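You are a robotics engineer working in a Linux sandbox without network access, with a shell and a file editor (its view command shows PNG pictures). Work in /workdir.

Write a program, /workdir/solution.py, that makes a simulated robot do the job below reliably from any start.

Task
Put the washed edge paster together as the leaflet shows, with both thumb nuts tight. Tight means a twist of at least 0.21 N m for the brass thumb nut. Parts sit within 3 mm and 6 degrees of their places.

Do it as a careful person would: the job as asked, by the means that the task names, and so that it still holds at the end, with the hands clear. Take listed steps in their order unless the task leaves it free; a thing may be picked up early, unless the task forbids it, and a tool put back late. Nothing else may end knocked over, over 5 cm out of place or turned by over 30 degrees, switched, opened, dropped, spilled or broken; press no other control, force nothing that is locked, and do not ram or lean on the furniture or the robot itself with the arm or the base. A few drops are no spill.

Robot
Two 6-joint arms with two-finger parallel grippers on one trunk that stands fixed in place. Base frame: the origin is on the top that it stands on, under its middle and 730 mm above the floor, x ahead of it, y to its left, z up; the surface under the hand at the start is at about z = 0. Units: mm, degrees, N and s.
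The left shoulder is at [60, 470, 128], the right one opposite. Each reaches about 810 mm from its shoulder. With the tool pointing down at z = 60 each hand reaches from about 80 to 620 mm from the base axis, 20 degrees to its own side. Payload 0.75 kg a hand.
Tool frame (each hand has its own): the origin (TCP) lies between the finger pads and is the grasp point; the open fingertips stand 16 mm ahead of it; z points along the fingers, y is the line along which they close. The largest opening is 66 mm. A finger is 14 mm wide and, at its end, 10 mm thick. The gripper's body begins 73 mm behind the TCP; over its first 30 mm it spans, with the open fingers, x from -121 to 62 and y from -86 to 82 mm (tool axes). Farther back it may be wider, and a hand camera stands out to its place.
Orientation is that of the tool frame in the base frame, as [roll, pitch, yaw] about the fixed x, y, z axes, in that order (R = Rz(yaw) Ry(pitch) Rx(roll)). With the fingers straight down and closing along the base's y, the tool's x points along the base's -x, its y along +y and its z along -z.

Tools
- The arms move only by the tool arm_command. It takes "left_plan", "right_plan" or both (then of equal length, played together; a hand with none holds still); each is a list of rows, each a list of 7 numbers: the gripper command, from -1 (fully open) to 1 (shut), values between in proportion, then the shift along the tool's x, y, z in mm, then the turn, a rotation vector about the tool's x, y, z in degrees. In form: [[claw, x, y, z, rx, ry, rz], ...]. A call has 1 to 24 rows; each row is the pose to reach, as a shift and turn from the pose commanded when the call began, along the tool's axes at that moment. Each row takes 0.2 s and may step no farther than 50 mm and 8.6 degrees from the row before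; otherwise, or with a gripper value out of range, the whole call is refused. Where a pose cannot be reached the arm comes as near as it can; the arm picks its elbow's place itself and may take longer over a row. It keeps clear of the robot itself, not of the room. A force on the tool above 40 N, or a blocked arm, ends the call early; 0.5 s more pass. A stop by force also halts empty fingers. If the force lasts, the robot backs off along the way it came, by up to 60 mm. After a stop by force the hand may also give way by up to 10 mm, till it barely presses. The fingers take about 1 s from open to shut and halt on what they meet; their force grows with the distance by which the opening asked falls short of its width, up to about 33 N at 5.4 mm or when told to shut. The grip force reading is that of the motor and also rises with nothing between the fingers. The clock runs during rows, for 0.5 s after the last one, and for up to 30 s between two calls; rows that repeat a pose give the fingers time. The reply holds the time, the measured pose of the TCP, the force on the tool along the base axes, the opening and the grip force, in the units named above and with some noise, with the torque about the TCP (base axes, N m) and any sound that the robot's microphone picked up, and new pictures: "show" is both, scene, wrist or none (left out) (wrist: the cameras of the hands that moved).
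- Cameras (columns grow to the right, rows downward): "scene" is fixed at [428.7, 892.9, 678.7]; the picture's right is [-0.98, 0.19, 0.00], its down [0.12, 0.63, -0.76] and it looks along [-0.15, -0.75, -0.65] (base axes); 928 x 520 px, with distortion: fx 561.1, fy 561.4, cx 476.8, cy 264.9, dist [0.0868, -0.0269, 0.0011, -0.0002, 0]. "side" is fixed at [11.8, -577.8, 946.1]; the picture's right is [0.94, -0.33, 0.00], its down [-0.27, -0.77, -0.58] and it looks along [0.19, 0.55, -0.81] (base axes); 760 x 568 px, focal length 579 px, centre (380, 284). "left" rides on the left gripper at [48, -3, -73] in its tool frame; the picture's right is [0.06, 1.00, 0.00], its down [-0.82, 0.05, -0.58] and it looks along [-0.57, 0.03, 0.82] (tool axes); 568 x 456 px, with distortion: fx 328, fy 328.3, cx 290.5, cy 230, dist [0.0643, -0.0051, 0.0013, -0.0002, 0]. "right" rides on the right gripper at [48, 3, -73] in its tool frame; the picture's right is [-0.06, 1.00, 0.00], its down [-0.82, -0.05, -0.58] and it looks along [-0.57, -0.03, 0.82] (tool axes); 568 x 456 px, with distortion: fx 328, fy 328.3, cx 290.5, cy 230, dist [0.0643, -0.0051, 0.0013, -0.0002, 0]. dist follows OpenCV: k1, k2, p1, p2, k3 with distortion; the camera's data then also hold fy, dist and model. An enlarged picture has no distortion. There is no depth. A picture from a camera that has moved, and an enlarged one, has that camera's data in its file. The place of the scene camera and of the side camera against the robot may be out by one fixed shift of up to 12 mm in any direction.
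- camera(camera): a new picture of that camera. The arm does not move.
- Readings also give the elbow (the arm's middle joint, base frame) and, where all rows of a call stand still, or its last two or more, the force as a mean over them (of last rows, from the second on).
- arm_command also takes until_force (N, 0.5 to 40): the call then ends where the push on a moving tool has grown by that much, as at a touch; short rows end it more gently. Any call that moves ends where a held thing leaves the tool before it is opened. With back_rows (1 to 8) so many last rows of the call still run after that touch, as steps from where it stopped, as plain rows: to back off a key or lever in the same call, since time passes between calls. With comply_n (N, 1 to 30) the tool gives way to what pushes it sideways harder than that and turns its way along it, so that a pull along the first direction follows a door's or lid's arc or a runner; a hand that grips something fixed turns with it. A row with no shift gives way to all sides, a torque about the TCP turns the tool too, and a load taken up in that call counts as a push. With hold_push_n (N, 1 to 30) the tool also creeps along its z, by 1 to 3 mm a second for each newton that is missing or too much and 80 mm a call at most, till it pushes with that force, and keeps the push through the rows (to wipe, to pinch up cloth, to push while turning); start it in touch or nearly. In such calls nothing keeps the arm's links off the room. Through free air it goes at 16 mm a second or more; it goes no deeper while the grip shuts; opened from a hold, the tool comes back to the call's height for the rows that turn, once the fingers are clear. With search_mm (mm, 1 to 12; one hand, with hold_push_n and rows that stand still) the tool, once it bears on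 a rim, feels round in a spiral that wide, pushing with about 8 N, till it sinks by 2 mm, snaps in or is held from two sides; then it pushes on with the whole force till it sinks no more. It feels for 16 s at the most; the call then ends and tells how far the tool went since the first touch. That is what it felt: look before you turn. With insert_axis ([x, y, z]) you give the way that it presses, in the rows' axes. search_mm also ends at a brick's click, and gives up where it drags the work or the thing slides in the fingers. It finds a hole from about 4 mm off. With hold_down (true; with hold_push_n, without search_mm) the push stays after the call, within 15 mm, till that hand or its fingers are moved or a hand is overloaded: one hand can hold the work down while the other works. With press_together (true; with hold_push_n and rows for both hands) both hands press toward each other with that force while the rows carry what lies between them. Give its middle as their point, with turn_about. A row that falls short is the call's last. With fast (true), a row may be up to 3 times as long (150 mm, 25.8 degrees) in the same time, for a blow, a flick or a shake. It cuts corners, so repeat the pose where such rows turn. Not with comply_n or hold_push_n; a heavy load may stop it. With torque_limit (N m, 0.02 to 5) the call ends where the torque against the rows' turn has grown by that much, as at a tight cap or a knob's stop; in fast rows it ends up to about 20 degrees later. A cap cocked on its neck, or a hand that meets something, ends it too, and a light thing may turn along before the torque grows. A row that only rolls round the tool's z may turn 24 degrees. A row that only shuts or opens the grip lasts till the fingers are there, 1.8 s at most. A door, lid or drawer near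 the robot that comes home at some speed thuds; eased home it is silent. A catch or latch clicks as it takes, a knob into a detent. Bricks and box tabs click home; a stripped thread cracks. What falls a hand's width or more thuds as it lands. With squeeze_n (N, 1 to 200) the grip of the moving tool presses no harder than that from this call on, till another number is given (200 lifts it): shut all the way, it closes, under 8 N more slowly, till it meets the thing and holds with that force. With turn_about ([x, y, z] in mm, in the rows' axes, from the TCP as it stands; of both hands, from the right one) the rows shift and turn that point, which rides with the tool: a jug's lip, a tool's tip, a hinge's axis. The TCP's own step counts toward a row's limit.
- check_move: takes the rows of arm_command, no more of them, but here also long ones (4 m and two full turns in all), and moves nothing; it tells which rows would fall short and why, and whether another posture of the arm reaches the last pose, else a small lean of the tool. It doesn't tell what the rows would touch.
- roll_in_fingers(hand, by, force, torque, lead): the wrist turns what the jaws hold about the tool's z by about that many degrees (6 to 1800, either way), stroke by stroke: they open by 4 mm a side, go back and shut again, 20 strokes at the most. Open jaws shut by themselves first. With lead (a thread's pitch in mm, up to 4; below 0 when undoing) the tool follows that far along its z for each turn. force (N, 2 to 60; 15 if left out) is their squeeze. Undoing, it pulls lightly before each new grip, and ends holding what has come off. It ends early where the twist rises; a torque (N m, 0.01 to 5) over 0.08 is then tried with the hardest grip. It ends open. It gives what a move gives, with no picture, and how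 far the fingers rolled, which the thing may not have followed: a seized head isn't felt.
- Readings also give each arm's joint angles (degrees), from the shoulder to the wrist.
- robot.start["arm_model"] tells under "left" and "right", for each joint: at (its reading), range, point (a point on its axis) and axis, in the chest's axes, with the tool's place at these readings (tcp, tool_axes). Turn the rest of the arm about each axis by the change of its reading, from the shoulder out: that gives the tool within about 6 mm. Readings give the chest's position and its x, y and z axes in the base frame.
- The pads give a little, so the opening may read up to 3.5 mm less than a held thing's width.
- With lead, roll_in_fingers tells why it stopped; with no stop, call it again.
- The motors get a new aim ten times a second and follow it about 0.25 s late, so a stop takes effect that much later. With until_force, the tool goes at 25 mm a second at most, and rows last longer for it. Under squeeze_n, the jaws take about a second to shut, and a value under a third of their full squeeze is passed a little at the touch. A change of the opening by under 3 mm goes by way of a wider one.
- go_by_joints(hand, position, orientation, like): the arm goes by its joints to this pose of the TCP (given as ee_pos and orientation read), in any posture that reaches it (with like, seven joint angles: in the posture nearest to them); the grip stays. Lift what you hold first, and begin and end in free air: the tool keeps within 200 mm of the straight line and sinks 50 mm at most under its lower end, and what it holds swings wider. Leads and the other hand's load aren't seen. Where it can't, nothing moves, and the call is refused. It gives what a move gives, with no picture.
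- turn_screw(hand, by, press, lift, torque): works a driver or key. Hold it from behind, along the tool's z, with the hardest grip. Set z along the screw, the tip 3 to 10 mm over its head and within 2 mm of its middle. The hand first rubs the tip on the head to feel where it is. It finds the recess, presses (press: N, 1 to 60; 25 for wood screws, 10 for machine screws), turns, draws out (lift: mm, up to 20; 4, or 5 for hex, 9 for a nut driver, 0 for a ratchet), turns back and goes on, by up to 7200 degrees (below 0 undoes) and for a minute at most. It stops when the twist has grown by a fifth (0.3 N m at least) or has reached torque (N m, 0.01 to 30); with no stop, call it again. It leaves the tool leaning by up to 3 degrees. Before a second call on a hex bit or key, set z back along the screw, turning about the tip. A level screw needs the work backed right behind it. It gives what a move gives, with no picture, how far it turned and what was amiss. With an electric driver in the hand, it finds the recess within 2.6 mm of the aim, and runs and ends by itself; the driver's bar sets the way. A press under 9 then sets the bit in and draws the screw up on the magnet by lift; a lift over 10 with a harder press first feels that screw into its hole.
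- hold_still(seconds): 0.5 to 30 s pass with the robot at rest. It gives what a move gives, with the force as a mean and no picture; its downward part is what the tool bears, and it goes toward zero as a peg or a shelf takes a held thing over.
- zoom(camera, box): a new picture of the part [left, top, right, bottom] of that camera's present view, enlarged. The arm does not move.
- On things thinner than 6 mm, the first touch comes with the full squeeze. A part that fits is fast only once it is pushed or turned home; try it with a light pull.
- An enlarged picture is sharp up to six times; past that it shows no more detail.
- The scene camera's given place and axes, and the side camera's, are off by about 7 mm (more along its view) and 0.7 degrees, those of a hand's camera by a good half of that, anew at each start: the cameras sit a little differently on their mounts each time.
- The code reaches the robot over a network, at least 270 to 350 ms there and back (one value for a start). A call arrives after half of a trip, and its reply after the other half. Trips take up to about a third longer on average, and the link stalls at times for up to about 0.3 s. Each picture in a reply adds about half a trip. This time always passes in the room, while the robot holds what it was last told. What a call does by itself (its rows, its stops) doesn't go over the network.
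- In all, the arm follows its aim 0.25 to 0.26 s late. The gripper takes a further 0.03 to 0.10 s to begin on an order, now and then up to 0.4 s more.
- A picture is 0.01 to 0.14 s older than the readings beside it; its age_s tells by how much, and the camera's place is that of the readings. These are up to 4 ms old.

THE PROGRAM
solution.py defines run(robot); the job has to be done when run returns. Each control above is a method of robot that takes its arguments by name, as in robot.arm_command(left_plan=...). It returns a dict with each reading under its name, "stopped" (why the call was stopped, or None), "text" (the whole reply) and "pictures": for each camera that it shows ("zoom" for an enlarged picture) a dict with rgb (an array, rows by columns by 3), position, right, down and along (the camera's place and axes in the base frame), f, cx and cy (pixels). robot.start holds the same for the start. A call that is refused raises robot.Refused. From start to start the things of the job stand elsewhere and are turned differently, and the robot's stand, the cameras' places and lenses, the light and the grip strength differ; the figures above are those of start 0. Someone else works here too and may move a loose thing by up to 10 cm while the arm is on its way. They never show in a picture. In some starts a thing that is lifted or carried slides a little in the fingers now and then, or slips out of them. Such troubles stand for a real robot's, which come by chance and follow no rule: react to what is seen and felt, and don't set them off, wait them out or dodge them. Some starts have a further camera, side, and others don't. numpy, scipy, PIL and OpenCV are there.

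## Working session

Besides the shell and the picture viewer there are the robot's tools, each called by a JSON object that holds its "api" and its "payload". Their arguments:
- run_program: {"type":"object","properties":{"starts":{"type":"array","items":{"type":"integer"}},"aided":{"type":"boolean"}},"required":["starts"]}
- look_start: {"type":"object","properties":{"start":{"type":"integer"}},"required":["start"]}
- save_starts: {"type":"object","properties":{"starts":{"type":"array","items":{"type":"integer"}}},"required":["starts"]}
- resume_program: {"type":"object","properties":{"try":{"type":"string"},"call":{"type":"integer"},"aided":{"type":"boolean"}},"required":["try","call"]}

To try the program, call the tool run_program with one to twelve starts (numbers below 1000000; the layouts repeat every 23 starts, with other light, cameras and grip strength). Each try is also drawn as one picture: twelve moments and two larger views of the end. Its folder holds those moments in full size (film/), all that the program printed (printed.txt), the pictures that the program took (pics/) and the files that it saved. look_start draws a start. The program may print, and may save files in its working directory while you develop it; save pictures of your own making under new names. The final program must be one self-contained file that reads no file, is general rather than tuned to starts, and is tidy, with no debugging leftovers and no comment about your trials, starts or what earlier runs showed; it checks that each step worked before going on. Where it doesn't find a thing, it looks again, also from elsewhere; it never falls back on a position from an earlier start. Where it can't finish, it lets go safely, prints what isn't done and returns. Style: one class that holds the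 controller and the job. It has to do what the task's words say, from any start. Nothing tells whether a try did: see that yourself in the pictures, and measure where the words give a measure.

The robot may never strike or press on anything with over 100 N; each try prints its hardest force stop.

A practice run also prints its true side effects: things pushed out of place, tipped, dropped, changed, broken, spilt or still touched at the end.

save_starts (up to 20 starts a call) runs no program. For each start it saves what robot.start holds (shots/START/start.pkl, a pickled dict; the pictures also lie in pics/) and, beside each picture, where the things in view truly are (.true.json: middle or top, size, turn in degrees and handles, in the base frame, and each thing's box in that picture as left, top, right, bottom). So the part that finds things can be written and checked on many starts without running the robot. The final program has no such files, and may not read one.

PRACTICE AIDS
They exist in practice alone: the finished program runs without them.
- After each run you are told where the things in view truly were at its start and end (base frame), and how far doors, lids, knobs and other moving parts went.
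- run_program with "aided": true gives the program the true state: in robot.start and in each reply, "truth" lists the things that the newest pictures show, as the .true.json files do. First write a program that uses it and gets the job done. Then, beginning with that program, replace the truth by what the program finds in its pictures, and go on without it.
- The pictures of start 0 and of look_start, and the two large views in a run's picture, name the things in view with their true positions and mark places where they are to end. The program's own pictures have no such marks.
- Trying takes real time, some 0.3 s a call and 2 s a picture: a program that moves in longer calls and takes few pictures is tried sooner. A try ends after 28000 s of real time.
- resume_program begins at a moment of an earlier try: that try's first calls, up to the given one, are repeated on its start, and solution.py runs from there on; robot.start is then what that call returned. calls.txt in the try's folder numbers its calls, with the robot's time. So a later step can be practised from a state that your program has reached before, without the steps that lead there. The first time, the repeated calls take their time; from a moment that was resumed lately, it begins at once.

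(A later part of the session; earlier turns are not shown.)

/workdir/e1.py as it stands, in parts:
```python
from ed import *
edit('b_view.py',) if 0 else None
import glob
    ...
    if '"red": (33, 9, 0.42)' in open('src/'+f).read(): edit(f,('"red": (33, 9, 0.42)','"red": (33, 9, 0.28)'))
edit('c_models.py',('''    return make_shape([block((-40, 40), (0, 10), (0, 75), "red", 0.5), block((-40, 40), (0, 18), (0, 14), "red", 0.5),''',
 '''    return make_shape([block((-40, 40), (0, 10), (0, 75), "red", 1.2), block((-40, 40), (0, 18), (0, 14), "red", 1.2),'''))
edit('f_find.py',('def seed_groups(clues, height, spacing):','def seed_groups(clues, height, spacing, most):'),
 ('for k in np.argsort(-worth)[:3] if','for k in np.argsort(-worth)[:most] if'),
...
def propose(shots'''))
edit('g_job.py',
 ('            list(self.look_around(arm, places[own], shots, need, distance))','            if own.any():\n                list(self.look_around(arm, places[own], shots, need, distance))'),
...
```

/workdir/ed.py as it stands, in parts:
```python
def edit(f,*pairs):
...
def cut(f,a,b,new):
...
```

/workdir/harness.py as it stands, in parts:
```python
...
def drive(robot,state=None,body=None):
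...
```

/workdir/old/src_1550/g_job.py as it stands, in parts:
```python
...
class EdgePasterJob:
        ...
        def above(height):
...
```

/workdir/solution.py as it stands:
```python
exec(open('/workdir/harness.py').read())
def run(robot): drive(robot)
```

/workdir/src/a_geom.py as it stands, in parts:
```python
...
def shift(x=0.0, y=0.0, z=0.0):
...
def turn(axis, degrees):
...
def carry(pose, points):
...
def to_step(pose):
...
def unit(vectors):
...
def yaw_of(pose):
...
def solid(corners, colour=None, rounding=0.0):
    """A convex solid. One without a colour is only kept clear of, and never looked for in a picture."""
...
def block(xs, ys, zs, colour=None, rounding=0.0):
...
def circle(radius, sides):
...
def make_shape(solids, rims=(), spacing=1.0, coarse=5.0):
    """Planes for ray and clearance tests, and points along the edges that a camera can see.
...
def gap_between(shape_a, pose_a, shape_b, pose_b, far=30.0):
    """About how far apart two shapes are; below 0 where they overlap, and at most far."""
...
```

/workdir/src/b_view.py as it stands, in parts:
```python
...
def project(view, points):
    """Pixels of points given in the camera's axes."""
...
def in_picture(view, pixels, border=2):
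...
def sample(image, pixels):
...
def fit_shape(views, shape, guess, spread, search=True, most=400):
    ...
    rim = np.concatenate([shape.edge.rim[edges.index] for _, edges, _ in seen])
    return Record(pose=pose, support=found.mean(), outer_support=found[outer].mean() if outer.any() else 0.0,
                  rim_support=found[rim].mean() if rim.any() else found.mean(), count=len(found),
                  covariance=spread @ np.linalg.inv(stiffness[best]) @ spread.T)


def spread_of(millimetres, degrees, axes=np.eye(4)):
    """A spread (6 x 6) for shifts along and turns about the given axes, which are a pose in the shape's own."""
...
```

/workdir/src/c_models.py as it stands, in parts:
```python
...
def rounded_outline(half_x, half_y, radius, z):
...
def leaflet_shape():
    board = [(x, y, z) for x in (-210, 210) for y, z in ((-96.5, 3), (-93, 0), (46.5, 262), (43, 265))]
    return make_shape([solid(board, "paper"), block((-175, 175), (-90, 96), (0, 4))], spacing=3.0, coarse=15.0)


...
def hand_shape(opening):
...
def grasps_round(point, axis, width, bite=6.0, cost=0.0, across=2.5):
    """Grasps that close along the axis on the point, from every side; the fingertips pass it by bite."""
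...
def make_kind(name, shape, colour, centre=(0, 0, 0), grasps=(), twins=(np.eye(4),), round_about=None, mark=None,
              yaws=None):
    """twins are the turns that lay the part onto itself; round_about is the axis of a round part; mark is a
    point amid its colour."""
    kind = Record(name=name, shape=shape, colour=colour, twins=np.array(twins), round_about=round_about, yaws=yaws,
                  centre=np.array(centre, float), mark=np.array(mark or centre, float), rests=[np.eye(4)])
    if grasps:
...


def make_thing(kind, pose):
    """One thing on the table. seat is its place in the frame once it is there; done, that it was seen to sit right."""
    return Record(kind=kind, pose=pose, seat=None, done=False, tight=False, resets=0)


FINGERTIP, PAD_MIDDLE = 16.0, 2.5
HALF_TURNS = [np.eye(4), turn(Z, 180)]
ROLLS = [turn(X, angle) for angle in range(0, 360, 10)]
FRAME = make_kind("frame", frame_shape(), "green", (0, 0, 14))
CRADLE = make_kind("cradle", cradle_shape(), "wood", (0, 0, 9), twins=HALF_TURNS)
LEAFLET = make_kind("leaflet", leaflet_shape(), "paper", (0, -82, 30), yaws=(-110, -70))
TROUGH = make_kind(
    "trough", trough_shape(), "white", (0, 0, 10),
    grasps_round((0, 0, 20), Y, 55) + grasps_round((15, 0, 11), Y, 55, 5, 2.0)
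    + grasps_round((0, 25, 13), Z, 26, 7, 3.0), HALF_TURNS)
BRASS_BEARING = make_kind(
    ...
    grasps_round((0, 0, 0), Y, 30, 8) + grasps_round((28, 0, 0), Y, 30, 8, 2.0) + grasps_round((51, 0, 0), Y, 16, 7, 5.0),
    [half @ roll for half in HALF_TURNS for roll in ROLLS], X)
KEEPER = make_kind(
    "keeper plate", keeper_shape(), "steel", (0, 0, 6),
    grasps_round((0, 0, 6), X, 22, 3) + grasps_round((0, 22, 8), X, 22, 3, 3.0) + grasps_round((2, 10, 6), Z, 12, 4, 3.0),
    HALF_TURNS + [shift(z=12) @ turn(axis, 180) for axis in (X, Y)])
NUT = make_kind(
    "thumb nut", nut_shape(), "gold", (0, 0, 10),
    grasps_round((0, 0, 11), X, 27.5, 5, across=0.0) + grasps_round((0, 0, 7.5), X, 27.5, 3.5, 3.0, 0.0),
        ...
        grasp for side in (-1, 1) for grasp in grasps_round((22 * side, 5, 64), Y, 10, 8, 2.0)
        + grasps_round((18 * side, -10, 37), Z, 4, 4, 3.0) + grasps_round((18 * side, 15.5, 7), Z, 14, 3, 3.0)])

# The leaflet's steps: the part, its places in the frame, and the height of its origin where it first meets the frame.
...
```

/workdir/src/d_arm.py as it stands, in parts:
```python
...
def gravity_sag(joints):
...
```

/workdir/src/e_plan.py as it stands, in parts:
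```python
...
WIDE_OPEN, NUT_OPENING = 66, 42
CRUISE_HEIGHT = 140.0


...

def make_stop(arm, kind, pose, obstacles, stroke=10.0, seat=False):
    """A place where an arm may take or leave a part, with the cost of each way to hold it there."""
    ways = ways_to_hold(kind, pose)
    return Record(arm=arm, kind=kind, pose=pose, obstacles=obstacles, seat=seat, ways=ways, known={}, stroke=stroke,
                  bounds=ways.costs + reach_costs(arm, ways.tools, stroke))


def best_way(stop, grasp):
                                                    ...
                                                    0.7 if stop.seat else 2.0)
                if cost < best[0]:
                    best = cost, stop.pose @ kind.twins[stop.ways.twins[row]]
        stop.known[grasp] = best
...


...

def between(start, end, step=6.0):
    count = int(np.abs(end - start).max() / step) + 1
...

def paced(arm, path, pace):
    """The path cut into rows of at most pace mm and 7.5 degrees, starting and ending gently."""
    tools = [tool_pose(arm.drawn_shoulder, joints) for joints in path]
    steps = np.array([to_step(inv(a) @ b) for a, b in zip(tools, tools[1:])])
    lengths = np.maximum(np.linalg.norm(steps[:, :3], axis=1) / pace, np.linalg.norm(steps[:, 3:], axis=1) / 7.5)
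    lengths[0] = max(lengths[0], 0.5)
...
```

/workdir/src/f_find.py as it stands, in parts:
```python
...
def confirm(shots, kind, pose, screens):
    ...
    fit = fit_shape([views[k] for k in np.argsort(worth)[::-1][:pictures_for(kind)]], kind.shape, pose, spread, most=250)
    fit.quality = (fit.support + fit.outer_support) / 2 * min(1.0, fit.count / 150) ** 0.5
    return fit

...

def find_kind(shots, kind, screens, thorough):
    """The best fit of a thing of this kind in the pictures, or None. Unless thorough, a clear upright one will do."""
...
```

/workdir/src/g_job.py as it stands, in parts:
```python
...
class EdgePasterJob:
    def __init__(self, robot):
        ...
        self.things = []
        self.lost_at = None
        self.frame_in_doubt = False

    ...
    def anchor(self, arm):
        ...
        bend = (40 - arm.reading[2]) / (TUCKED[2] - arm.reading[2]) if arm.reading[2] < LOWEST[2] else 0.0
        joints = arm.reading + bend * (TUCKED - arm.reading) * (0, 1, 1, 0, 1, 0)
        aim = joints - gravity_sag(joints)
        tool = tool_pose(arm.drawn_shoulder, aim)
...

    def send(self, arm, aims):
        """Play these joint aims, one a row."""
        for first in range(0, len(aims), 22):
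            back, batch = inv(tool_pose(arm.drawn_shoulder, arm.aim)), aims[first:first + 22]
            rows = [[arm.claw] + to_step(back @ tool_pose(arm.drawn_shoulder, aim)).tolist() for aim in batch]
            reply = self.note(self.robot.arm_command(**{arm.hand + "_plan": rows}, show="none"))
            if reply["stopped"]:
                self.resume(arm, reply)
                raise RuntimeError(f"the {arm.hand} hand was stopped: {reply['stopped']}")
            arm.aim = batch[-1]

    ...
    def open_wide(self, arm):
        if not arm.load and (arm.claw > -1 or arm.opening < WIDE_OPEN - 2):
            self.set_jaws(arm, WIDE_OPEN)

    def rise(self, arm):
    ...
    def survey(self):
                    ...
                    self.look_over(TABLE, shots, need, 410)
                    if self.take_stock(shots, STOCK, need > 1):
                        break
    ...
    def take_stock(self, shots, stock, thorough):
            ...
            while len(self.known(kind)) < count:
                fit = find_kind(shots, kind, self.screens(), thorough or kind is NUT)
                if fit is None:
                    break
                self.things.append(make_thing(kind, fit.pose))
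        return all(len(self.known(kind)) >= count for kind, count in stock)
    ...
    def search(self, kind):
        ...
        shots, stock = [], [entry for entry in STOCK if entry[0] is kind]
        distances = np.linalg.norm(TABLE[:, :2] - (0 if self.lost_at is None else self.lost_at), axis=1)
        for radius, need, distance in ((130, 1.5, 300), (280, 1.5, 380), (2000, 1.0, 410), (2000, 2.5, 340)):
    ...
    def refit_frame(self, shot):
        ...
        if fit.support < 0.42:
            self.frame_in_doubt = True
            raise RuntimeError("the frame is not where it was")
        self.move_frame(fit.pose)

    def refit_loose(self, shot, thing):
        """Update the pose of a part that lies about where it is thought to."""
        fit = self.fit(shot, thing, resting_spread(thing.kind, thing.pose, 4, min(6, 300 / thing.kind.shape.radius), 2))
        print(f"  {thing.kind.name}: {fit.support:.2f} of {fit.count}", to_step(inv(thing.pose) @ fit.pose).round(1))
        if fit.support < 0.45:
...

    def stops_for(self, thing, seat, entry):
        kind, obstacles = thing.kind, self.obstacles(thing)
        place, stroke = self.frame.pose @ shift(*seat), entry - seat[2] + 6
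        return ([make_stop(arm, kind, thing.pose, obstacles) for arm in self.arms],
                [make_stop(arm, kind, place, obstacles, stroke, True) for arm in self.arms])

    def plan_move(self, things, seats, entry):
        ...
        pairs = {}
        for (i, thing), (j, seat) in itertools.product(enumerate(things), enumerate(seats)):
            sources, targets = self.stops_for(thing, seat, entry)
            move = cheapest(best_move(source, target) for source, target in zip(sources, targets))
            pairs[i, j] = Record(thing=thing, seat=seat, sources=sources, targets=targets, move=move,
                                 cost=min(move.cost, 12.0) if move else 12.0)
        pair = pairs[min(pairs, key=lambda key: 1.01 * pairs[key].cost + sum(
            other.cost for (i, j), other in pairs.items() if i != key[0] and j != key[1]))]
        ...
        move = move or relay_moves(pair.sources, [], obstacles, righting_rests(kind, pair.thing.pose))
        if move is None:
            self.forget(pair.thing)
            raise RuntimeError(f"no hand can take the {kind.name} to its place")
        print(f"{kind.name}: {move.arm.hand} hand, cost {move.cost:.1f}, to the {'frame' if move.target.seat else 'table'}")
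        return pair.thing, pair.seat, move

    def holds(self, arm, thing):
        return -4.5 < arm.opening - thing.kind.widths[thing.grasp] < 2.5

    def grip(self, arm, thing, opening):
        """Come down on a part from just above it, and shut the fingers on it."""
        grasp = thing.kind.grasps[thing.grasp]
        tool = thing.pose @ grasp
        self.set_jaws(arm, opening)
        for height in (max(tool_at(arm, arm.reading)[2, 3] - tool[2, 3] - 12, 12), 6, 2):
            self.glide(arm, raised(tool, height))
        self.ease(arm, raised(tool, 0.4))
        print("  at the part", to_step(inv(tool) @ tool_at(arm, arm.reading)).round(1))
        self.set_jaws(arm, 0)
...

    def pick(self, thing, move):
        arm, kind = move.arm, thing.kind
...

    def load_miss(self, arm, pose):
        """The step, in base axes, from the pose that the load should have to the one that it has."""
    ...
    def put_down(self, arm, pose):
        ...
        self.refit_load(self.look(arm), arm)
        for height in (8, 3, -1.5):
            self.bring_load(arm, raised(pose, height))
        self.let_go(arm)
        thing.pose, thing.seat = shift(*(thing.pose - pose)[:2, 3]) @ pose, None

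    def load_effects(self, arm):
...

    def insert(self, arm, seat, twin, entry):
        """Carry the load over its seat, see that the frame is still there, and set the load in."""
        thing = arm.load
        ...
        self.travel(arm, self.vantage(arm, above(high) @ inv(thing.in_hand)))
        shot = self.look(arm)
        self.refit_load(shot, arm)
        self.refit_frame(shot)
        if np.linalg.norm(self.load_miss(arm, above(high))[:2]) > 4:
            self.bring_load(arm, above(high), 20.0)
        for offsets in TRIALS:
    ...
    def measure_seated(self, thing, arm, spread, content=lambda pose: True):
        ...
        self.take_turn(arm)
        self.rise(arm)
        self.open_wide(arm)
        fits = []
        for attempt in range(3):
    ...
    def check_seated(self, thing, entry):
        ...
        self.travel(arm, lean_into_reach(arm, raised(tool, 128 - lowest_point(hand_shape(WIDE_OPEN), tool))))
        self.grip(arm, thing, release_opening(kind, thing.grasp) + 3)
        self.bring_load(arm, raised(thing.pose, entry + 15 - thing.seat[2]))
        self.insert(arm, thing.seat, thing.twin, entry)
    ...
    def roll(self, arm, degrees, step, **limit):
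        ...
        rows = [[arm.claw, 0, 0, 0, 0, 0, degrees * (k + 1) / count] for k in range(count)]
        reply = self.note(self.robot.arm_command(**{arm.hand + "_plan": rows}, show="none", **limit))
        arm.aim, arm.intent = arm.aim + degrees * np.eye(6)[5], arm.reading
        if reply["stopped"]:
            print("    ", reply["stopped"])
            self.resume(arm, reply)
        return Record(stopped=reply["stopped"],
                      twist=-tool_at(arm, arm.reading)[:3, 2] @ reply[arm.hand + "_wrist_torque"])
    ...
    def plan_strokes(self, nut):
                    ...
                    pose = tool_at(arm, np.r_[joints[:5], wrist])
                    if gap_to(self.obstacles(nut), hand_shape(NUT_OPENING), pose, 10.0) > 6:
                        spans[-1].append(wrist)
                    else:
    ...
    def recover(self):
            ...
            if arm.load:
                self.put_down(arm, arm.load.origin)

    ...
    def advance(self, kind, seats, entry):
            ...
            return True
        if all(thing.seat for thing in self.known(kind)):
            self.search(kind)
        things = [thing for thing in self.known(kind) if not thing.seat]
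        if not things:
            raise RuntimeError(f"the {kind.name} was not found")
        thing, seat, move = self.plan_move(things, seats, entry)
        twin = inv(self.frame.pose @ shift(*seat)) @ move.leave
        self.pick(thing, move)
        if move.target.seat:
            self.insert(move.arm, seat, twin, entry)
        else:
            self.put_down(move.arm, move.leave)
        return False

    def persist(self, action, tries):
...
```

```bash
cd /workdir; export OMP_NUM_THREADS=1 OPENBLAS_NUM_THREADS=1; python3 - <<'E'
from ed import *
edit('b_view.py',
("""    return Record(pose=pose, support=found.mean(), outer_support=found[outer].mean() if outer.any() else 0.0,
                  rim_support=found[rim].mean() if rim.any() else found.mean(), count=len(found),
                  covariance""","""    return Record(pose=pose, support=found.mean(), outer_support=found[outer].mean() if outer.any() else 0.0,
                  rim_support=(found[rim].sum() + 6) / (rim.sum() + 10), count=len(found),
                  covariance"""))
edit('c_models.py',
("""    return make_shape([solid(board, "paper"), block((-175, 175), (-90, 96), (0, 4))], spacing=3.0, coarse=15.0)
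""","""    stand = [(x, y, z) for x in (-204, 204) for y, z in ((-90, 0), (46, 255), (96, 0))]
    return make_shape([solid(board, "paper"), solid(stand)], spacing=3.0, coarse=15.0)
"""),
("""              yaws=None):
    \"\"\"twins are the turns that lay the part onto itself; round_about is the axis of a round part; mark is a
    point amid its colour.\"\"\"
    kind = Record(name=name, shape=shape, colour=colour, twins=np.array(twins), round_about=round_about, yaws=yaws,
                  centre""","""              yaws=None, sure=0.42):
    \"\"\"twins are the turns that lay the part onto itself; round_about is the axis of a round part; mark is a
    point amid its colour; sure is the quality from which a fit is believed.\"\"\"
    kind = Record(name=name, shape=shape, colour=colour, twins=np.array(twins), round_about=round_about, yaws=yaws,
                  sure=sure, centre"""),
("+ grasps_round((0, 25, 13), Z, 26, 7, 3.0), HALF_TURNS)","+ grasps_round((0, 25, 13), Z, 26, 7, 3.0), HALF_TURNS, sure=0.6)"),
("for roll in ROLLS], X)","for roll in ROLLS], X, sure=0.53)"),
("for axis in (X, Y)])","for axis in (X, Y)], sure=0.62)"),
("""+ grasps_round((18 * side, 15.5, 7), Z, 14, 3, 3.0)])""","""+ grasps_round((18 * side, 15.5, 7), Z, 14, 3, 3.0)
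        + grasps_round((18 * side, 17.5, 7), Z, 14, 2, 5.0)])"""),
("""def make_thing(kind, pose):
    \"\"\"One thing on the table. seat is its place in the frame once it is there; done, that it was seen to sit right.\"\"\"
    return Record(kind=kind, pose=pose, seat=None, done=False, tight=False, resets=0)
""","""def make_thing(kind, pose, sought=False):
    \"\"\"One thing on the table. seat is its place in the frame once it is there; done, that it was seen to sit right;
    sought, that its pose comes from a search for it alone.\"\"\"
    return Record(kind=kind, pose=pose, seat=None, done=False, tight=False, resets=0, sought=sought)
"""))
edit('f_find.py',
("""    fit.quality = (fit.support + fit.outer_support) / 2 * min(1.0, fit.count / 150) ** 0.5
""","""    marks = [fit.support, fit.outer_support] + [fit.rim_support] * 2 * (kind is KEEPER)
    fit.quality = np.mean(marks) * min(1.0, fit.count / 150) ** 0.5
"""))
cut('f_find.py','def find_kind(',None,'''def unlikeliness(kind, pose, screens, mirages):
    """What speaks against a thing in this pose: it is not upright, lies in another, or was sought there in vain."""
    centre, upright = carry(pose, kind.centre), kind.rests[0] @ kind.twins
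    toppled = (upright[:, 2, :3] @ pose[2, :3]).max() < 0.9
    overlap = -gap_to([screen[:2] for screen in screens], kind.shape, pose)
    return (toppled * (0.04 + max(centre[2] - kind.centre[2], 0) / 150) + max(overlap - 4, 0) / 30 + 0.12 * sum(
        other.kind is kind and np.linalg.norm(carry(other.pose, kind.centre) - centre) < 15 for other in mirages))


def find_kind(shots, kind, screens, mirages, thorough):
    """The best fit of a thing of this kind in the pictures, or None. Unless thorough, a clear upright one will do."""
    fits, behind = [], [screen for screen in screens if screen[0] is not CRADLE.shape]
    for rests in (kind.rests[:1], kind.rests[1:]):
        if rests and (thorough or not fits or fits[0].quality < max(kind.sure, 0.6)):
            for proposal in propose(shots, kind, rests, behind)[:3 + len(rests)]:
                fits.append(confirm(shots, kind, proposal.pose, screens))
                fits[-1].quality -= unlikeliness(kind, fits[-1].pose, screens, mirages)
            fits.sort(key=lambda fit: -fit.quality)
    if fits and kind is LEAFLET:
        fits = [confirm(shots, kind, centre_leaflet(shots, fits[0].pose, screens), screens)]
    print(f"  {kind.name}:", *(f"{fit.quality:.2f}@{fit.pose[:3, 3].round()}" for fit in fits[:3]))
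    return fits[0] if fits and fits[0].quality > kind.sure else None


def looks_hollow(shot, pose):
    """Whether the top of a trough that lies flat is darker inside than along its rim."""
    top = TROUGH.shape.high[2] * (pose[2, 2] > 0)
    free, light = np.uint8(~covered_pixels(shot, [shot.fingers])), []
    for inset in (1.5, 9.0):
        corners = rounded_outline(*TROUGH.shape.high[:2] - inset, 1.0, top)
        ring = np.linspace(corners, np.roll(corners, 1, axis=0), 12)
        pixels = project(shot.view, carry(inv(shot.camera) @ pose, ring))
        light.append(np.where(in_picture(shot.view, pixels) & (sample(free, pixels) > 0),
                              sample(shot.view.tone, pixels)[..., 0], np.nan))
    print("  hollow", np.nanmean(light[0] - light[1]))
    return np.nanmean(light[0] - light[1]) > 0.06
''')
edit('e_plan.py',
('''def make_stop(arm, kind, pose, obstacles, stroke=10.0, seat=False):
    """A place where an arm may take or leave a part, with the cost of each way to hold it there."""
    ways = ways_to_hold(kind, pose)
    return Record(arm=arm, kind=kind, pose=pose, obstacles=obstacles, seat=seat, ways=ways, known={}, stroke=stroke,
                  bounds=ways.costs + reach_costs(arm, ways.tools, stroke))
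''','''def toward_body(arm, tool, opening):
    """The level way to the robot's own body if the hand comes down close to that here, else None."""
    for shape, pose, near in ((PEDESTAL, arm.shoulder, 38), (MAST, np.eye(4), 20)):
        if any(gap_between(hand_shape(opening), raised(tool, height), shape, pose, near) < near for height in (0, 40, 80)):
            return unit((pose - tool)[:3, 3] * (1, 1, 0))
    return None


def clear_of_body(arm, tool, opening):
    return toward_body(arm, tool, opening) is None


def make_stop(arm, kind, pose, obstacles, permits=clear_of_body, shunned=(), stroke=10.0, seat=False):
    """A place where an arm may take or leave a part, with the cost of each way to hold it there.

    permits tells whether the robot allows a pose of the tool; shunned are poses of the tool that brought trouble."""
    ways = ways_to_hold(kind, pose)
    bounds = ways.costs + reach_costs(arm, ways.tools, stroke)
    for tool in shunned:
        apart = inv(tool) @ ways.tools
        bounds += 2.5 * (np.linalg.norm(apart[:, :3, 3], axis=1) < 15) * (np.trace(apart, axis1=1, axis2=2) > 3.75)
    return Record(arm=arm, kind=kind, pose=pose, obstacles=obstacles, permits=permits, seat=seat, ways=ways,
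                  bounds=bounds, known={})
'''),
("""                if cost < best[0]:
                    best = cost,""","""                if cost < best[0] and stop.permits(stop.arm, stop.ways.tools[row], opening):
                    best = cost,"""),
('''def between(start, end''','''def laid_down(kind, pose):
    """The way to lie on the table that is turned least from this pose, with the centre over the origin."""
    rests = (np.array(kind.rests)[:, None] @ kind.twins).reshape(-1, 4, 4)
    rest = rests[np.argmax(rests[:, 2, :3] @ pose[2, :3])]
    rest = turn(Z, yaw_of(pose @ inv(rest))) @ rest
    return shift(*-carry(rest, kind.centre) * (1, 1, 0)) @ rest


def resting_place(arm, obstacles):
    """A free place, near the hand, where the load can be put down as it is held."""
    kind, in_hand = arm.load.kind, arm.load.in_hand
    held, opening = tool_at(arm, arm.reading) @ in_hand, release_opening(kind, arm.load.grasp)
    rests = [laid_down(kind, pose) for pose in (held, arm.load.origin)]
    poses = np.array([shift(*spot) @ turn(Z, yaw) @ rest
                      for spot in free_spots(kind, obstacles) for yaw in range(0, 360, 30) for rest in rests])
    tools = poses @ inv(in_hand)
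    costs = reach_costs(arm, tools, 30.0) + np.linalg.norm(poses[:, :2, 3] - held[:2, 3], axis=1) / 200 + 2 * tools[:, 2, 2]
    for least in (30, 14):
        for k in np.argsort(costs)[:np.isfinite(costs).sum()]:
            if (gap_to(obstacles, kind.shape, poses[k]) >= least and clear_of_body(arm, tools[k], opening)
                    and np.isfinite(room_cost(arm, tools[k], opening, obstacles, least / 5))):
                return poses[k]
    raise RuntimeError(f"there is no place to put the {kind.name} down")


def plan_push(arms, kind, pose, obstacles, permits):
    """The best way to push a part with shut fingers to where it has more room: an arm, its tool's start, the shift."""
    hand, centre, options = hand_shape(0), carry(pose, kind.centre), []
    attitudes = [turn(Z, bearing) @ turn(Y, slant) @ turn(Z, roll) @ DOWN for slant in (0, 25, 45)
                 for bearing in range(0, 360 if slant else 1, 30) for roll in range(0, 360, 30)]
    attitudes = np.array([shift(z=2.5 - lowest_point(hand, tool)) @ tool @ shift(z=-FINGERTIP) @ shift(z=FINGERTIP)
                          for tool in attitudes])
    attitudes[:, :2, 3] = -FINGERTIP * attitudes[:, :2, 2]
    outline = carry(pose, kind.shape.wire) - centre
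    for way in circle(1.0, 16) @ np.eye(2, 3):
        gaps = [gap_to(obstacles, kind.shape, shift(*way * length) @ pose, 60.0) for length in (0, 20, 40, PUSH)]
        if min(gaps) < min(gaps[0], 5) - 1 or (kind.round_about is X and abs(way @ pose[:3, 0]) < 0.9):
            continue
        behind = (outline[np.abs(outline @ np.cross(Z, way)) < 14] @ way).min() - 16
        starts, stroke = shift(*(centre + behind * way) * (1, 1, 0)) @ attitudes, way * (PUSH + 8)
        gain = gaps[-1] / 30 - np.linalg.norm((centre + stroke)[:2] - (250, 0)) / 60
        for arm in arms:
            costs = reach_costs(arm, starts, 10.0) + reach_costs(arm, shift(*stroke) @ starts, 10.0)
            options += [Record(arm=arm, start=start, stroke=stroke, cost=cost + 3 * start[2, 2] - gain)
                        for start, cost in zip(starts, costs) if np.isfinite(cost)]
    for push in sorted(options, key=lambda option: option.cost):
        tools = [shift(*push.stroke * share) @ push.start for share in (0, 0.5, 1)]
        if (np.isfinite(room_cost(push.arm, push.start, 0, obstacles + [(kind.shape, pose)], 3.0))
                and all(np.isfinite(room_cost(push.arm, tool, 0, obstacles, 3.0)) for tool in tools[1:])
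                and all(permits(push.arm, tool, 0) for tool in tools)):
            return push
    return None


def between(start, end'''),
("""    attitudes = np.array([shift(z=2.5 - lowest_point(hand, tool)) @ tool @ shift(z=-FINGERTIP) @ shift(z=FINGERTIP)
                          for tool in attitudes])
""","""    attitudes = np.array([raised(tool, 2.5 - lowest_point(hand, tool)) for tool in attitudes])
"""),
("CRUISE_HEIGHT = 140.0\n","CRUISE_HEIGHT, PUSH = 140.0, 60.0\n"),
('''    """The path cut into rows of at most pace mm and 7.5 degrees, starting and ending gently."""
    tools = [tool_pose(arm.drawn_shoulder, joints) for joints in path]
    steps = np.array([to_step(inv(a) @ b) for a, b in zip(tools, tools[1:])])
''','''    """The path cut into rows of at most pace mm and 7.5 degrees. It starts, ends and nears the table gently."""
    tools = np.array([tool_pose(arm.drawn_shoulder, joints) for joints in path])
    steps = np.array([to_step(inv(a) @ b) for a, b in zip(tools, tools[1:])])
    pace = np.where((tools[1:, 2, 3] < 170) & (np.diff(tools[:, 2, 3]) < -3), min(pace, 14.0), pace)
'''))
edit('g_job.py',
("""        self.lost_at = None
""","""        self.shunned = []
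        self.mirages = []
        self.lost_at = np.zeros(2)
"""),
("""        joints = arm.reading + bend * (TUCKED - arm.reading) * (0, 1, 1, 0, 1, 0)
""","""        joints = np.clip(arm.reading + bend * (TUCKED - arm.reading) * (0, 1, 1, 0, 1, 0), LOWEST, HIGHEST)
"""),
('''    def send(self, arm, aims):
''','''    def play(self, arm, rows, **limit):
        """Play rows. Being stopped is a trouble unless a limit asked for it, and so is falling short."""
        reply = self.note(self.robot.arm_command(**{arm.hand + "_plan": rows}, show="none", **limit))
        short = "out of reach" in reply["text"]
        if reply["stopped"] or short:
            self.resume(arm, reply)
        if short or (reply["stopped"] and not limit):
            raise RuntimeError(f"the {arm.hand} hand was held up: {reply['stopped'] or 'out of reach'}")
        return reply

    def permits(self, arm, tool, opening):
        """Whether the robot lets the hand come down to this pose. It is asked where that is near its own body."""
        inward = toward_body(arm, tool, opening)
        if inward is None:
            return True
        goal = lean_into_reach(arm, shift(*4 * inward) @ tool)
        if goal is None:
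            return False
        for other in self.arms:
            self.park(other)
        down = climb(arm, goal, CRUISE_HEIGHT)[::2][:10][::-1]
        back, claw = inv(tool_pose(arm.drawn_shoulder, arm.aim)), 1 - 2 * opening / WIDE_OPEN
        rows = [[claw] + to_step(back @ tool_pose(arm.drawn_shoulder, joints - gravity_sag(joints))).tolist()
                for joints in [*np.linspace(arm.reading, down[0], 14)[1:-1], *down]]
        return "fall short" not in self.robot.check_move(**{arm.hand + "_plan": rows})["text"]

    def send(self, arm, aims):
'''),
("""            rows = [[arm.claw] + to_step(back @ tool_pose(arm.drawn_shoulder, aim)).tolist() for aim in batch]
            reply = self.note(self.robot.arm_command(**{arm.hand + "_plan": rows}, show="none"))
            if reply["stopped"]:
                self.resume(arm, reply)
                raise RuntimeError(f"the {arm.hand} hand was stopped: {reply['stopped']}")
""","""            self.play(arm, [[arm.claw] + to_step(back @ tool_pose(arm.drawn_shoulder, aim)).tolist() for aim in batch])
"""),
("""WIDE_OPEN - 2):
            self.set_jaws""","""WIDE_OPEN - 2):
            self.rise(arm)
            self.set_jaws"""),
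("""            if self.take_stock(shots, STOCK, need > 1):""","""            if self.take_stock(shots, STOCK, need > 1):"""),
("""                fit = find_kind(shots, kind, self.screens(), thorough or kind is NUT)
""","""                fit = find_kind(shots, kind, self.screens(), self.mirages, thorough or kind is NUT)
"""),
("self.things.append(make_thing(kind, fit.pose))","self.things.append(make_thing(kind, fit.pose, len(stock) == 1))"),
("(0 if self.lost_at is None else self.lost_at)","self.lost_at"),
("""        fit = self.fit(shot, thing, resting_spread(thing.kind, thing.pose, 4, min(6, 300 / thing.kind.shape.radius), 2))
""","""        degrees = min(6, 300 / thing.kind.shape.radius)
        fit = self.refit(shot, thing, resting_spread(thing.kind, thing.pose, 4, degrees, 2),
                         spread_of(6, degrees, shift(*thing.kind.centre)))
"""),
("""        return ([make_stop(arm, kind, thing.pose, obstacles) for arm in self.arms],
                [make_stop(arm, kind, place, obstacles, stroke, True) for arm in self.arms])
""","""        return [make_stop(arm, kind, place, obstacles, self.permits, self.shunned, stroke, True) for arm in self.arms]
"""),
("def stops_for(self, thing, seat, entry):","def seat_stops(self, thing, seat, entry):"),
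("""        for (i, thing), (j, seat) in itertools.product(enumerate(things), enumerate(seats)):
            sources, targets = self.stops_for(thing, seat, entry)
            move = cheapest(best_move(source, target) for source, target in zip(sources, targets))
            pairs[i, j] = Record(thing=thing, seat=seat, sources=sources, targets=targets, move=move,
                                 cost=min(move.cost, 12.0) if move else 12.0)
""","""        for i, thing in enumerate(things):
            sources = [make_stop(arm, thing.kind, thing.pose, self.obstacles(thing), self.permits, self.shunned)
                       for arm in self.arms]
            for j, seat in enumerate(seats):
                targets = self.seat_stops(thing, seat, entry)
                move = cheapest(best_move(source, target) for source, target in zip(sources, targets))
                pairs[i, j] = Record(thing=thing, seat=seat, sources=sources, targets=targets, move=move,
                                     cost=min(move.cost, 12.0) if move else 12.0)
"""),
("""        if move is None:
            self.forget(pair.thing)
            raise RuntimeError(f"no hand can take the {kind.name} to its place")
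        print(f"{kind.name}: {move.arm.hand} hand, cost {move.cost:.1f}, to the {'frame' if move.target.seat else 'table'}")
        return pair.thing, pair.seat, move
""","""        if move:
            print(f"{kind.name}: {move.arm.hand} hand, cost {move.cost:.1f}, to the {'frame' if move.target.seat else 'table'}")
        return pair.thing, pair.seat, move

    def push_free(self, thing):
        \"\"\"Push a part that no hand can take a little way across the table.\"\"\"
        push = plan_push(self.arms, thing.kind, thing.pose, self.obstacles(thing), self.permits)
        if push is None:
            raise RuntimeError(f"no hand can get at the {thing.kind.name}")
        arm = push.arm
        self.take_turn(arm)
        self.rise(arm)
        self.set_jaws(arm, 2)
        self.travel(arm, lean_into_reach(arm, raised(push.start, 40)))
        self.come_down(arm, push.start)
        for share in (0.5, 1.0):
            self.glide(arm, shift(*share * push.stroke) @ push.start, 6.0)
        self.glide(arm, shift(*0.9 * push.stroke + 10 * Z) @ push.start, 6.0)
        thing.pose = shift(*push.stroke) @ thing.pose
        self.rise(arm)
"""),
('''    def grip(self, arm, thing, opening):
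''','''    def come_down(self, arm, tool):
        """Lower the hand to this pose from not far above it, and stop if it meets something on the way."""
        for height in (max(tool_at(arm, arm.reading)[2, 3] - tool[2, 3] - 12, 12), 12, 6, 2):
            if height < 12 or tool_at(arm, arm.reading)[2, 3] > tool[2, 3] + height + 3:
                self.glide(arm, raised(tool, height))
            if np.linalg.norm((tool_at(arm, arm.reading) - raised(tool, height))[:3, 3]) > 5 + height / 3:
                raise RuntimeError(f"something is in the way of the {arm.hand} hand")
        self.ease(arm, raised(tool, 0.4))

    def grip(self, arm, thing, opening):
'''),
("""        for height in (max(tool_at(arm, arm.reading)[2, 3] - tool[2, 3] - 12, 12), 6, 2):
            self.glide(arm, raised(tool, height))
        self.ease(arm, raised(tool, 0.4))
        print("  at the part\"""","""        self.come_down(arm, tool)
        print("  at the part\""""),
("""            self.set_jaws(arm, opening)
            self.forget(thing)
            raise RuntimeError(f"the fingers missed""","""            self.set_jaws(arm, opening)
            raise RuntimeError(f"the fingers missed"""))
cut('g_job.py','    def pick(self, thing, move):','    def load_miss(','''    def look_closely(self, arm, thing):
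        """Hold the open hand as near over a part as there is room, and update its pose and its neighbours'."""
        kind, hand, obstacles = thing.kind, hand_shape(WIDE_OPEN), self.obstacles(thing)
        tool = thing.pose @ kind.grasps[thing.grasp]
        least = highest_point(kind.shape, thing.pose) + 25 - lowest_point(hand, tool)
        rise = max([least] + [height + 10 for height in least + np.arange(0, 90, 10)
                              if gap_to(obstacles[:-3], hand, raised(tool, height)) < 6])
        self.take_turn(arm)
        self.open_wide(arm)
        self.travel(arm, lean_into_reach(arm, raised(tool, rise)))
        shot = self.look(arm)
        if not self.refit_loose(shot, thing):
            self.mirages.append(thing)
            raise RuntimeError(f"the {kind.name} is not where it was")
        for other in self.things:
            if (not other.seat and all(other.kind is not large for large in (FRAME, LEAFLET)) and other is not thing
                    and gap_between(hand, tool, other.kind.shape, other.pose) < 10):
                self.refit_loose(shot, other)
        return shot

    def pick(self, thing, move):
        """Take a part up, unless a close look shows that the plan does not hold. Tells whether it did."""
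        arm, kind, opening = move.arm, thing.kind, approach_opening(thing.kind, move.grasp)
        thing.pose, thing.grasp = move.take, move.grasp
        try:
            shot = self.look_closely(arm, thing)
            if kind is TROUGH and abs(thing.pose[2, 2]) > 0.95 and looks_hollow(shot, thing.pose) != (thing.pose[2, 2] > 0):
                thing.pose = thing.pose @ shift(z=kind.shape.high[2]) @ turn(X, 180)
                return False
            if not np.isfinite(room_cost(arm, thing.pose @ kind.grasps[move.grasp], opening, self.obstacles(thing), 0.0)):
                self.shunned.append(move.take @ kind.grasps[move.grasp])
                return False
            self.grip(arm, thing, opening)
        except self.troubles:
            self.shunned.append(move.take @ kind.grasps[move.grasp])
            self.forget(thing)
            raise
        thing.origin = thing.pose
        self.bring_load(arm, raised(thing.pose, 22), 8.0)
        self.refit_load(self.look(arm), arm)
        return True

''')
edit('g_job.py',
("""        for height in (8, 3, -1.5):
            self.bring_load(arm, raised(pose, height))
        self.let_go(arm)
        thing.pose, thing.seat = shift(*(thing.pose - pose)[:2, 3]) @ pose, None
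""","""        for height in (16, 8, 3, -1.5):
            self.bring_load(arm, raised(pose, height))
            if self.load_miss(arm, raised(pose, height))[2] > 6.5:
                break
        self.let_go(arm)
        thing.pose, thing.seat, thing.sought = shift(*(thing.pose - pose)[:2, 3]) @ pose, None, False
        if height > 0:
            self.forget(thing)
"""),
("""        shot = self.look(arm)
        self.refit_load(shot, arm)
        self.refit_frame(shot)
        if np.linalg.norm(""","""        self.look_at_seat(arm, above)
        if np.linalg.norm("""),
("""            shot = self.look(arm)
            self.refit_load(shot, arm)
            self.refit_frame(shot)
            for offset in offsets:
""","""            shot = self.look_at_seat(arm, above)
            for offset in offsets:
"""),
("""        self.frame_in_doubt = True
        raise RuntimeError(f"the {thing.kind.name} does not go in")
""","""        self.frame_in_doubt = True
        self.shunned.append(above() @ thing.kind.grasps[thing.grasp])
        raise RuntimeError(f"the {thing.kind.name} does not go in")
"""),
('''    def insert(self, arm, seat, twin, entry):
''','''    def look_at_seat(self, arm, seat_pose):
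        """See where the load and the frame are, and that the hand will have room with the load as it is held."""
        shot, thing = self.look(arm), arm.load
        self.refit_load(shot, arm)
        self.refit_frame(shot)
        tool = seat_pose() @ inv(thing.in_hand)
        print("  room", round(gap_to(self.obstacles(thing), hand_shape(release_opening(thing.kind, thing.grasp)), tool), 1))
        if not np.isfinite(room_cost(arm, tool, release_opening(thing.kind, thing.grasp), self.obstacles(thing), -2.0)):
            raise RuntimeError(f"the {thing.kind.name} has slid too far in the fingers")
        return shot

    def insert(self, arm, seat, twin, entry):
'''),
("""        self.grip(arm, thing, release_opening(kind, thing.grasp) + 3)
""","""        self.grip(arm, thing, release_opening(kind, thing.grasp) + 3)
"""),
("""        reply = self.note(self.robot.arm_command(**{arm.hand + "_plan": rows}, show="none", **limit))
        arm.aim, arm.intent = arm.aim + degrees * np.eye(6)[5], arm.reading
        if reply["stopped"]:
            print("    ", reply["stopped"])
            self.resume(arm, reply)
""","""        reply = self.play(arm, rows, **limit)
        if not reply["stopped"]:
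            arm.aim, arm.intent = arm.aim + degrees * np.eye(6)[5], arm.reading
"""),
("""                    if gap_to(self.obstacles(nut), hand_shape(NUT_OPENING), pose, 10.0) > 6:
""","""                    if (gap_to(self.obstacles(nut), hand_shape(NUT_OPENING), pose, 10.0) > 6
                            and clear_of_body(arm, pose, NUT_OPENING)):
"""),
("""            self.rise(arm)
        if self.frame_in_doubt:""","""            self.rise(arm)
            arm.adrift = True
        if self.frame_in_doubt:"""),
("self.put_down(arm, arm.load.origin)","self.put_down(arm, resting_place(arm, self.obstacles(arm.load)))"),
("""        if all(thing.seat for thing in self.known(kind)):
            self.search(kind)
        things = [thing for thing in self.known(kind) if not thing.seat]
""","""        if sum(not thing.seat for thing in self.known(kind)) < len(seats):
            self.search(kind)
        things = [thing for thing in self.known(kind) if not thing.seat]
"""),
("""        twin = inv(self.frame.pose @ shift(*seat)) @ move.leave
        self.pick(thing, move)
        if move.target.seat:
            self.insert(move.arm, seat, twin, entry)
        else:
            self.put_down(move.arm, move.leave)
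        return False
""","""        if move is None:
            if thing.sought:
                self.push_free(thing)
            self.forget(thing)
        elif self.pick(thing, move):
            if move.target.seat:
                self.insert(move.arm, seat, inv(self.frame.pose @ shift(*seat)) @ move.leave, entry)
            else:
                self.put_down(move.arm, move.leave)
        return False
"""))
E
python3 t40.py | tail -8; grep -n "obstacles\[:-3\]" src/g_job.py
```

```text
wiper 648
   0 down [-0. -0. -1.] h 34 78   0.0  99.0   4.6   4.6  99.0  99.0  99.0
   1 down [-0.   -0.89 -0.45] h 20 52  99.0  14.6  15.2  15.2  99.0  14.3  99.0
   2 down [-1. -0. -0.] h 40 64   4.6  15.2   0.0  99.0   8.0  14.9  99.0
   3 down [ 1. -0. -0.] h 40 64   4.6  15.2  99.0   0.0   8.0  14.9  99.0
   4 down [-0.    0.99  0.13] h 10 44  99.0  99.0   8.0   8.0   4.0  99.0  99.0
   5 down [-0.   -0.9   0.44] h 22 52  99.0  14.3  14.9  14.9  99.0  14.1  99.0
   6 down [-0. -0.  1.] h 41 0  99.0  99.0  99.0  99.0  99.0  99.0  99.0
447:                              if gap_to(obstacles[:-3], hand, raised(tool, height)) < 6])
```

```bash
cd /workdir; export OMP_NUM_THREADS=1 OPENBLAS_NUM_THREADS=1; sed -i 's/gap_to(obstacles\[:-3\], hand/gap_to(obstacles, hand/' src/g_job.py
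cat > e3.py <<'E'
exec(open('/workdir/harness.py').read())
CAP[0]=99999
def body(job):
    for lay in range(23):
        try: os.close(os.open(f'/workdir/lock/{lay}',os.O_CREAT|os.O_EXCL))
        except FileExistsError: continue
        job.things=truth_things(lay)
        if not job.known(LEAFLET):job.things.append(make_thing(LEAFLET,shift(620,0,0)@turn(Z,-90)))
        job.frame=job.known(FRAME)[0];body=job.obstacles()[-3:]
        for kind,seats,entry in STEPS:
            things=job.known(kind);seats=list(seats)
            hard=[t for t in things if gap_to(body,kind.shape,t.pose,100)<75 or (kind is WIPER and t.pose[2,2]<.9)]
            for th in hard:
                line=[]
                for k in range(4):
                    n=job.robot.n;t0=time.time()
                    with contextlib.redirect_stdout(io.StringIO()): _,seat,m=job.plan_move([th],seats,entry)
                    if m is None:
                        p=plan_push(job.arms,kind,th.pose,job.obstacles(th),job.permits)
                        line.append(f'PUSH {None if p is None else (p.stroke.round(),p.start[:3,2].round(2))} n{job.robot.n-n} {time.time()-t0:.0f}s')
                        if p is None:break
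                        th.pose=shift(*p.stroke*.88)@th.pose;continue
                    tilt=lambda P:int(np.degrees(np.arccos(min(1,-(P@kind.grasps[m.grasp])[2,2]))))
                    line.append(f'{"" if m.target.seat else "R"}{m.arm.hand[0]}{m.cost:.0f}/{tilt(m.take)}>{tilt(m.leave)} n{job.robot.n-n} {time.time()-t0:.0f}s')
                    if k==0:line.insert(0,str(th.pose[:2,3].round()))
                    th.pose=m.leave
                    if m.target.seat:break
                print(lay,kind.name,*line,flush=True)
            for th,seat in zip(things,seats): th.pose=job.frame.pose@shift(*seat);th.seat=seat
def run(robot): drive(robot,body=body)
E
rm -rf lock; mkdir lock; cp solution.py stub.py; echo "exec(open('/workdir/e3.py').read())" > solution.py
```

```text
(no output)
```

{"api": "run_program", "payload": {"starts": [49,52], "aided": true}}

```text
start 49: the program ran to its end; ended at 198 s after 383 calls; force stops 0; side effects: none; picture: runs/034_start49/film.png
truly, at the start (base frame, mm): edge paster frame middle [352.0, -127.0, 59.0], turned -91.0 degrees; white paste trough middle [153.0, -108.0, 13.0], turned -71.0 degrees; brass bearing middle [242.0, 84.0, 12.0], turned -27.0 degrees; blue bearing middle [78.0, 45.0, 17.0], turned -41.0 degrees; keeper plate middle [160.0, -260.0, 6.0], turned 82.0 degrees; brass bearing middle [288.0, 200.0, 12.0], turned -165.0 degrees; blue bearing middle [229.0, 9.0, 17.0], turned -44.0 degrees; keeper plate middle [194.0, -436.0, 6.0], turned -2.0 degrees; steel paste roller middle [296.0, -487.0, 21.0], turned 100.0 degrees; grey rubber roller middle [483.0, -434.0, 15.0], turned -93.0 degrees; red paste wiper middle [445.0, 308.0, 38.0], turned 25.0 degrees; yellow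 feed table middle [233.0, 335.0, 39.0], turned -111.0 degrees; brass thumb nut middle [204.0, -341.0, 9.0], turned -1.0 degrees; brass thumb nut middle [208.0, -540.0, 9.0], turned -155.0 degrees; letter a block middle [323.0, 486.0, 14.0], turned -90.0 degrees; letter h block middle [323.0, 548.0, 14.0], turned -82.0 degrees
truly, at the end (base frame, mm): edge paster frame middle [352.0, -127.0, 59.0], turned -91.0 degrees; white paste trough middle [153.0, -108.0, 13.0], turned -71.0 degrees; brass bearing middle [242.0, 84.0, 12.0], turned -27.0 degrees; blue bearing middle [78.0, 45.0, 17.0], turned -41.0 degrees; keeper plate middle [160.0, -260.0, 6.0], turned 82.0 degrees; brass bearing middle [288.0, 200.0, 12.0], turned -165.0 degrees; blue bearing middle [229.0, 9.0, 17.0], turned -44.0 degrees; keeper plate middle [194.0, -436.0, 6.0], turned -2.0 degrees; steel paste roller middle [296.0, -487.0, 21.0], turned 100.0 degrees; grey rubber roller middle [483.0, -434.0, 15.0], turned -93.0 degrees; red paste wiper middle [445.0, 308.0, 38.0], turned 25.0 degrees; yellow feed table middle [233.0, 335.0, 39.0], turned -111.0 degrees; brass thumb nut middle [204.0, -341.0, 9.0], turned -1.0 degrees; brass thumb nut middle [208.0, -540.0, 9.0], turned -155.0 degrees; letter a block middle [323.0, 486.0, 14.0], turned -90.0 degrees; letter h block middle [323.0, 548.0, 14.0], turned -82.0 degrees
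19 thumb nut [ 220. -359.] r0/0>0 n0 1s
22 trough [104.  13.] r2/10>10 n14 5s
22 thumb nut [ 194. -343.] r0/0>0 n4 3s 
real 182 cpu 67 calls 383

start 52: the program ran to its end; ended at 205 s after 432 calls; force stops 0; side effects: none; picture: runs/034_start52/film.png
truly, at the start (base frame, mm): edge paster frame middle [312.0, -50.0, 59.0], turned -90.0 degrees; white paste trough middle [160.0, 123.0, 13.0], turned -143.0 degrees; brass bearing middle [440.0, 164.0, 12.0], turned -172.0 degrees; blue bearing middle [177.0, 226.0, 17.0], turned 125.0 degrees; keeper plate middle [160.0, -268.0, 6.0], turned 131.0 degrees; brass bearing middle [248.0, 275.0, 12.0], turned -68.0 degrees; blue bearing middle [162.0, 370.0, 17.0], turned 110.0 degrees; keeper plate middle [194.0, -424.0, 6.0], turned -100.0 degrees; steel paste roller middle [405.0, -339.0, 34.0], turned -94.0 degrees; grey rubber roller middle [453.0, -103.0, 15.0], turned -71.0 degrees; red paste wiper middle [397.0, 257.0, 38.0], turned -147.0 degrees; yellow feed table middle [293.0, 426.0, 39.0], turned -101.0 degrees; brass thumb nut middle [237.0, -205.0, 9.0], turned -24.0 degrees; brass thumb nut middle [134.0, -144.0, 9.0], turned 133.0 degrees; leaflet middle [624.0, -50.0, 133.0], turned -90.0 degrees; roller cradle middle [441.0, -331.0, 18.0], turned -94.0 degrees
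truly, at the end (base frame, mm): edge paster frame middle [312.0, -50.0, 59.0], turned -90.0 degrees; white paste trough middle [160.0, 123.0, 13.0], turned -143.0 degrees; brass bearing middle [440.0, 164.0, 12.0], turned -172.0 degrees; blue bearing middle [177.0, 226.0, 17.0], turned 125.0 degrees; keeper plate middle [160.0, -268.0, 6.0], turned 131.0 degrees; brass bearing middle [248.0, 275.0, 12.0], turned -68.0 degrees; blue bearing middle [162.0, 370.0, 17.0], turned 110.0 degrees; keeper plate middle [194.0, -424.0, 6.0], turned -100.0 degrees; steel paste roller middle [405.0, -339.0, 34.0], turned -94.0 degrees; grey rubber roller middle [453.0, -103.0, 15.0], turned -71.0 degrees; red paste wiper middle [397.0, 257.0, 38.0], turned -147.0 degrees; yellow feed table middle [293.0, 426.0, 39.0], turned -101.0 degrees; brass thumb nut middle [237.0, -205.0, 9.0], turned -24.0 degrees; brass thumb nut middle [134.0, -144.0, 9.0], turned 133.0 degrees; letter a block middle [323.0, 536.0, 14.0], turned -90.0 degrees; letter e block middle [255.0, 536.0, 14.0], turned -96.0 degrees
20 brass bearing [215. 463.] l3/20>20 n18 5s
20 steel roller [ 280. -473.] r1/3>0 n0 0s
20 thumb nut [ 101. -349.] r1/9>10 n2 2s 
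real 178 cpu 52 calls 432
```

```bash
cd /workdir; cat runs/034*/log.txt | sort -n; cp stub.py solution.py
```

```text
0 brass bearing [ 66. 139.] l1/0>0 n2 1s
0 trough [240. 433.] l1/0>0 n10 4s
1 blue bearing [167. 364.] l2/10>10 n31 13s
1 keeper plate [ 200. -279.] r1/0>0 n0 1s
2 blue bearing [113.  30.] r0/0>0 n20 7s
2 brass bearing [229. 332.] l1/0>0 n0 0s
2 steel roller [ 266. -365.] r2/13>10 n0 0s
3 blue bearing [78. 45.] r0/9>10 n12 5s
3 keeper plate PUSH (array([-26.,  63.,   0.]), array([-0.42,  0.  , -0.91])) n31 15s PUSH (array([-26.,  63.,   0.]), array([-0.37, -0.21, -0.91])) n16 12s r2/0>0 n12 4s
3 thumb nut [ 204. -341.] r0/0>0 n0 1s
3 thumb nut [ 208. -539.] r1/9>10 n14 10s
4 brass bearing PUSH (array([68.,  0.,  0.]), array([ 0.35,  0.61, -0.71])) n14 10s l2/20>20 n18 5s
4 keeper plate [  76. -293.] r1/0>0 n8 3s
4 keeper plate [ 179. -369.] r5/19>19 n50 18s
4 thumb nut [ 240. -508.] r0/0>0 n0 2s
5 blue bearing [101. 340.] l1/9>9 n2 1s
5 thumb nut [ 206. -427.] r1/9>10 n42 13s
5 wiper [ 111. -142.] r1/0>0 n0 0s
6 blue bearing [162. 370.] Rl4/10>10 n32 12s l0/0>0 n10 7s
6 keeper plate [ 160. -268.] r1/0>0 n0 1s
6 keeper plate [ 194. -424.] r3/19>19 n16 5s
7 blue bearing [236. 441.] l1/0>0 n23 6s
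7 rubber roller [ 188. -289.] r2/10>10 n0 1s
8 steel roller [ 128. -208.] r1/3>0 n0 0s
8 wiper [129. 306.] Rl31/54>40 n23 12s Rl6/49>40 n0 3s r1/0>0 n0 1s
9 brass bearing [ 75. 297.] l1/10>9 n12 3s
9 keeper plate [ 176. -279.] r1/0>0 n0 1s
9 thumb nut [ 222. -387.] r0/0>0 n0 2s
10 brass bearing [ 62. 286.] l1/0>0 n6 4s
10 keeper plate PUSH (array([ 26., -63.,   0.]), array([-0.37, -0.21, -0.91])) n33 19s l1/0>0 n24 7s
10 keeper plate [ 179. -285.] r1/0>0 n0 1s
11 blue bearing [200. 415.] Rl4/10>10 n80 27s l0/0>0 n0 1s
11 keeper plate [128.  59.] l1/0>0 n16 7s
11 thumb nut [  76. -296.] r1/10>9 n6 3s
11 wiper [206. 293.] l1/0>0 n0 0s
12 blue bearing [ 64. 274.] l4/30>30 n1 1s
12 brass bearing [70. 45.] r1/10>10 n6 2s
12 rubber roller [ 133. -332.] r1/19>19 n52 16s
13 rubber roller [ 258. -421.] r0/0>0 n0 0s
13 thumb nut [ 197. -345.] r0/0>0 n2 2s
13 trough [ 48. 142.] l1/0>0 n2 1s
14 blue bearing [127.  20.] r0/0>0 n7 3s
14 rubber roller [ 247. -291.] Rr6/0>4 n0 9s r1/11>10 n20 12s
14 thumb nut [ 222. -465.] r1/9>9 n4 2s
14 wiper [122. -47.] r1/0>0 n1 1s
15 blue bearing [ 76. 268.] l0/0>0 n2 1s
15 rubber roller [ 245. -264.] r1/0>0 n0 0s
15 thumb nut [111.  22.] r0/0>0 n16 7s
16 blue bearing [201. 408.] l1/10>10 n7 2s
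16 keeper plate [ 204. -317.] r1/0>0 n0 0s
16 steel roller [ 309. -434.] r1/3>0 n0 0s
16 thumb nut [ 133. -311.] r1/9>10 n10 5s
16 wiper [162. 292.] l1/0>0 n0 0s
17 blue bearing [ 83. 109.] l0/0>0 n16 7s
17 rubber roller [ 224. -396.] r1/10>10 n28 8s
18 blue bearing [176. 356.] l2/19>19 n10 2s
18 keeper plate [  57. -326.] r2/0>0 n8 2s
19 blue bearing [117.  16.] r0/0>0 n14 5s
19 keeper plate [ 108. -295.] r1/0>0 n8 3s
19 keeper plate [ 232. -572.] r1/0>0 n0 1s
19 thumb nut [ 220. -359.] r0/0>0 n0 1s
19 trough [ 94. 114.] r1/10>10 n0 1s
20 brass bearing [215. 463.] l3/20>20 n18 5s
20 steel roller [ 280. -473.] r1/3>0 n0 0s
20 thumb nut [ 101. -349.] r1/9>10 n2 2s
22 thumb nut [ 194. -343.] r0/0>0 n4 3s
22 trough [104.  13.] r2/10>10 n14 5s
```

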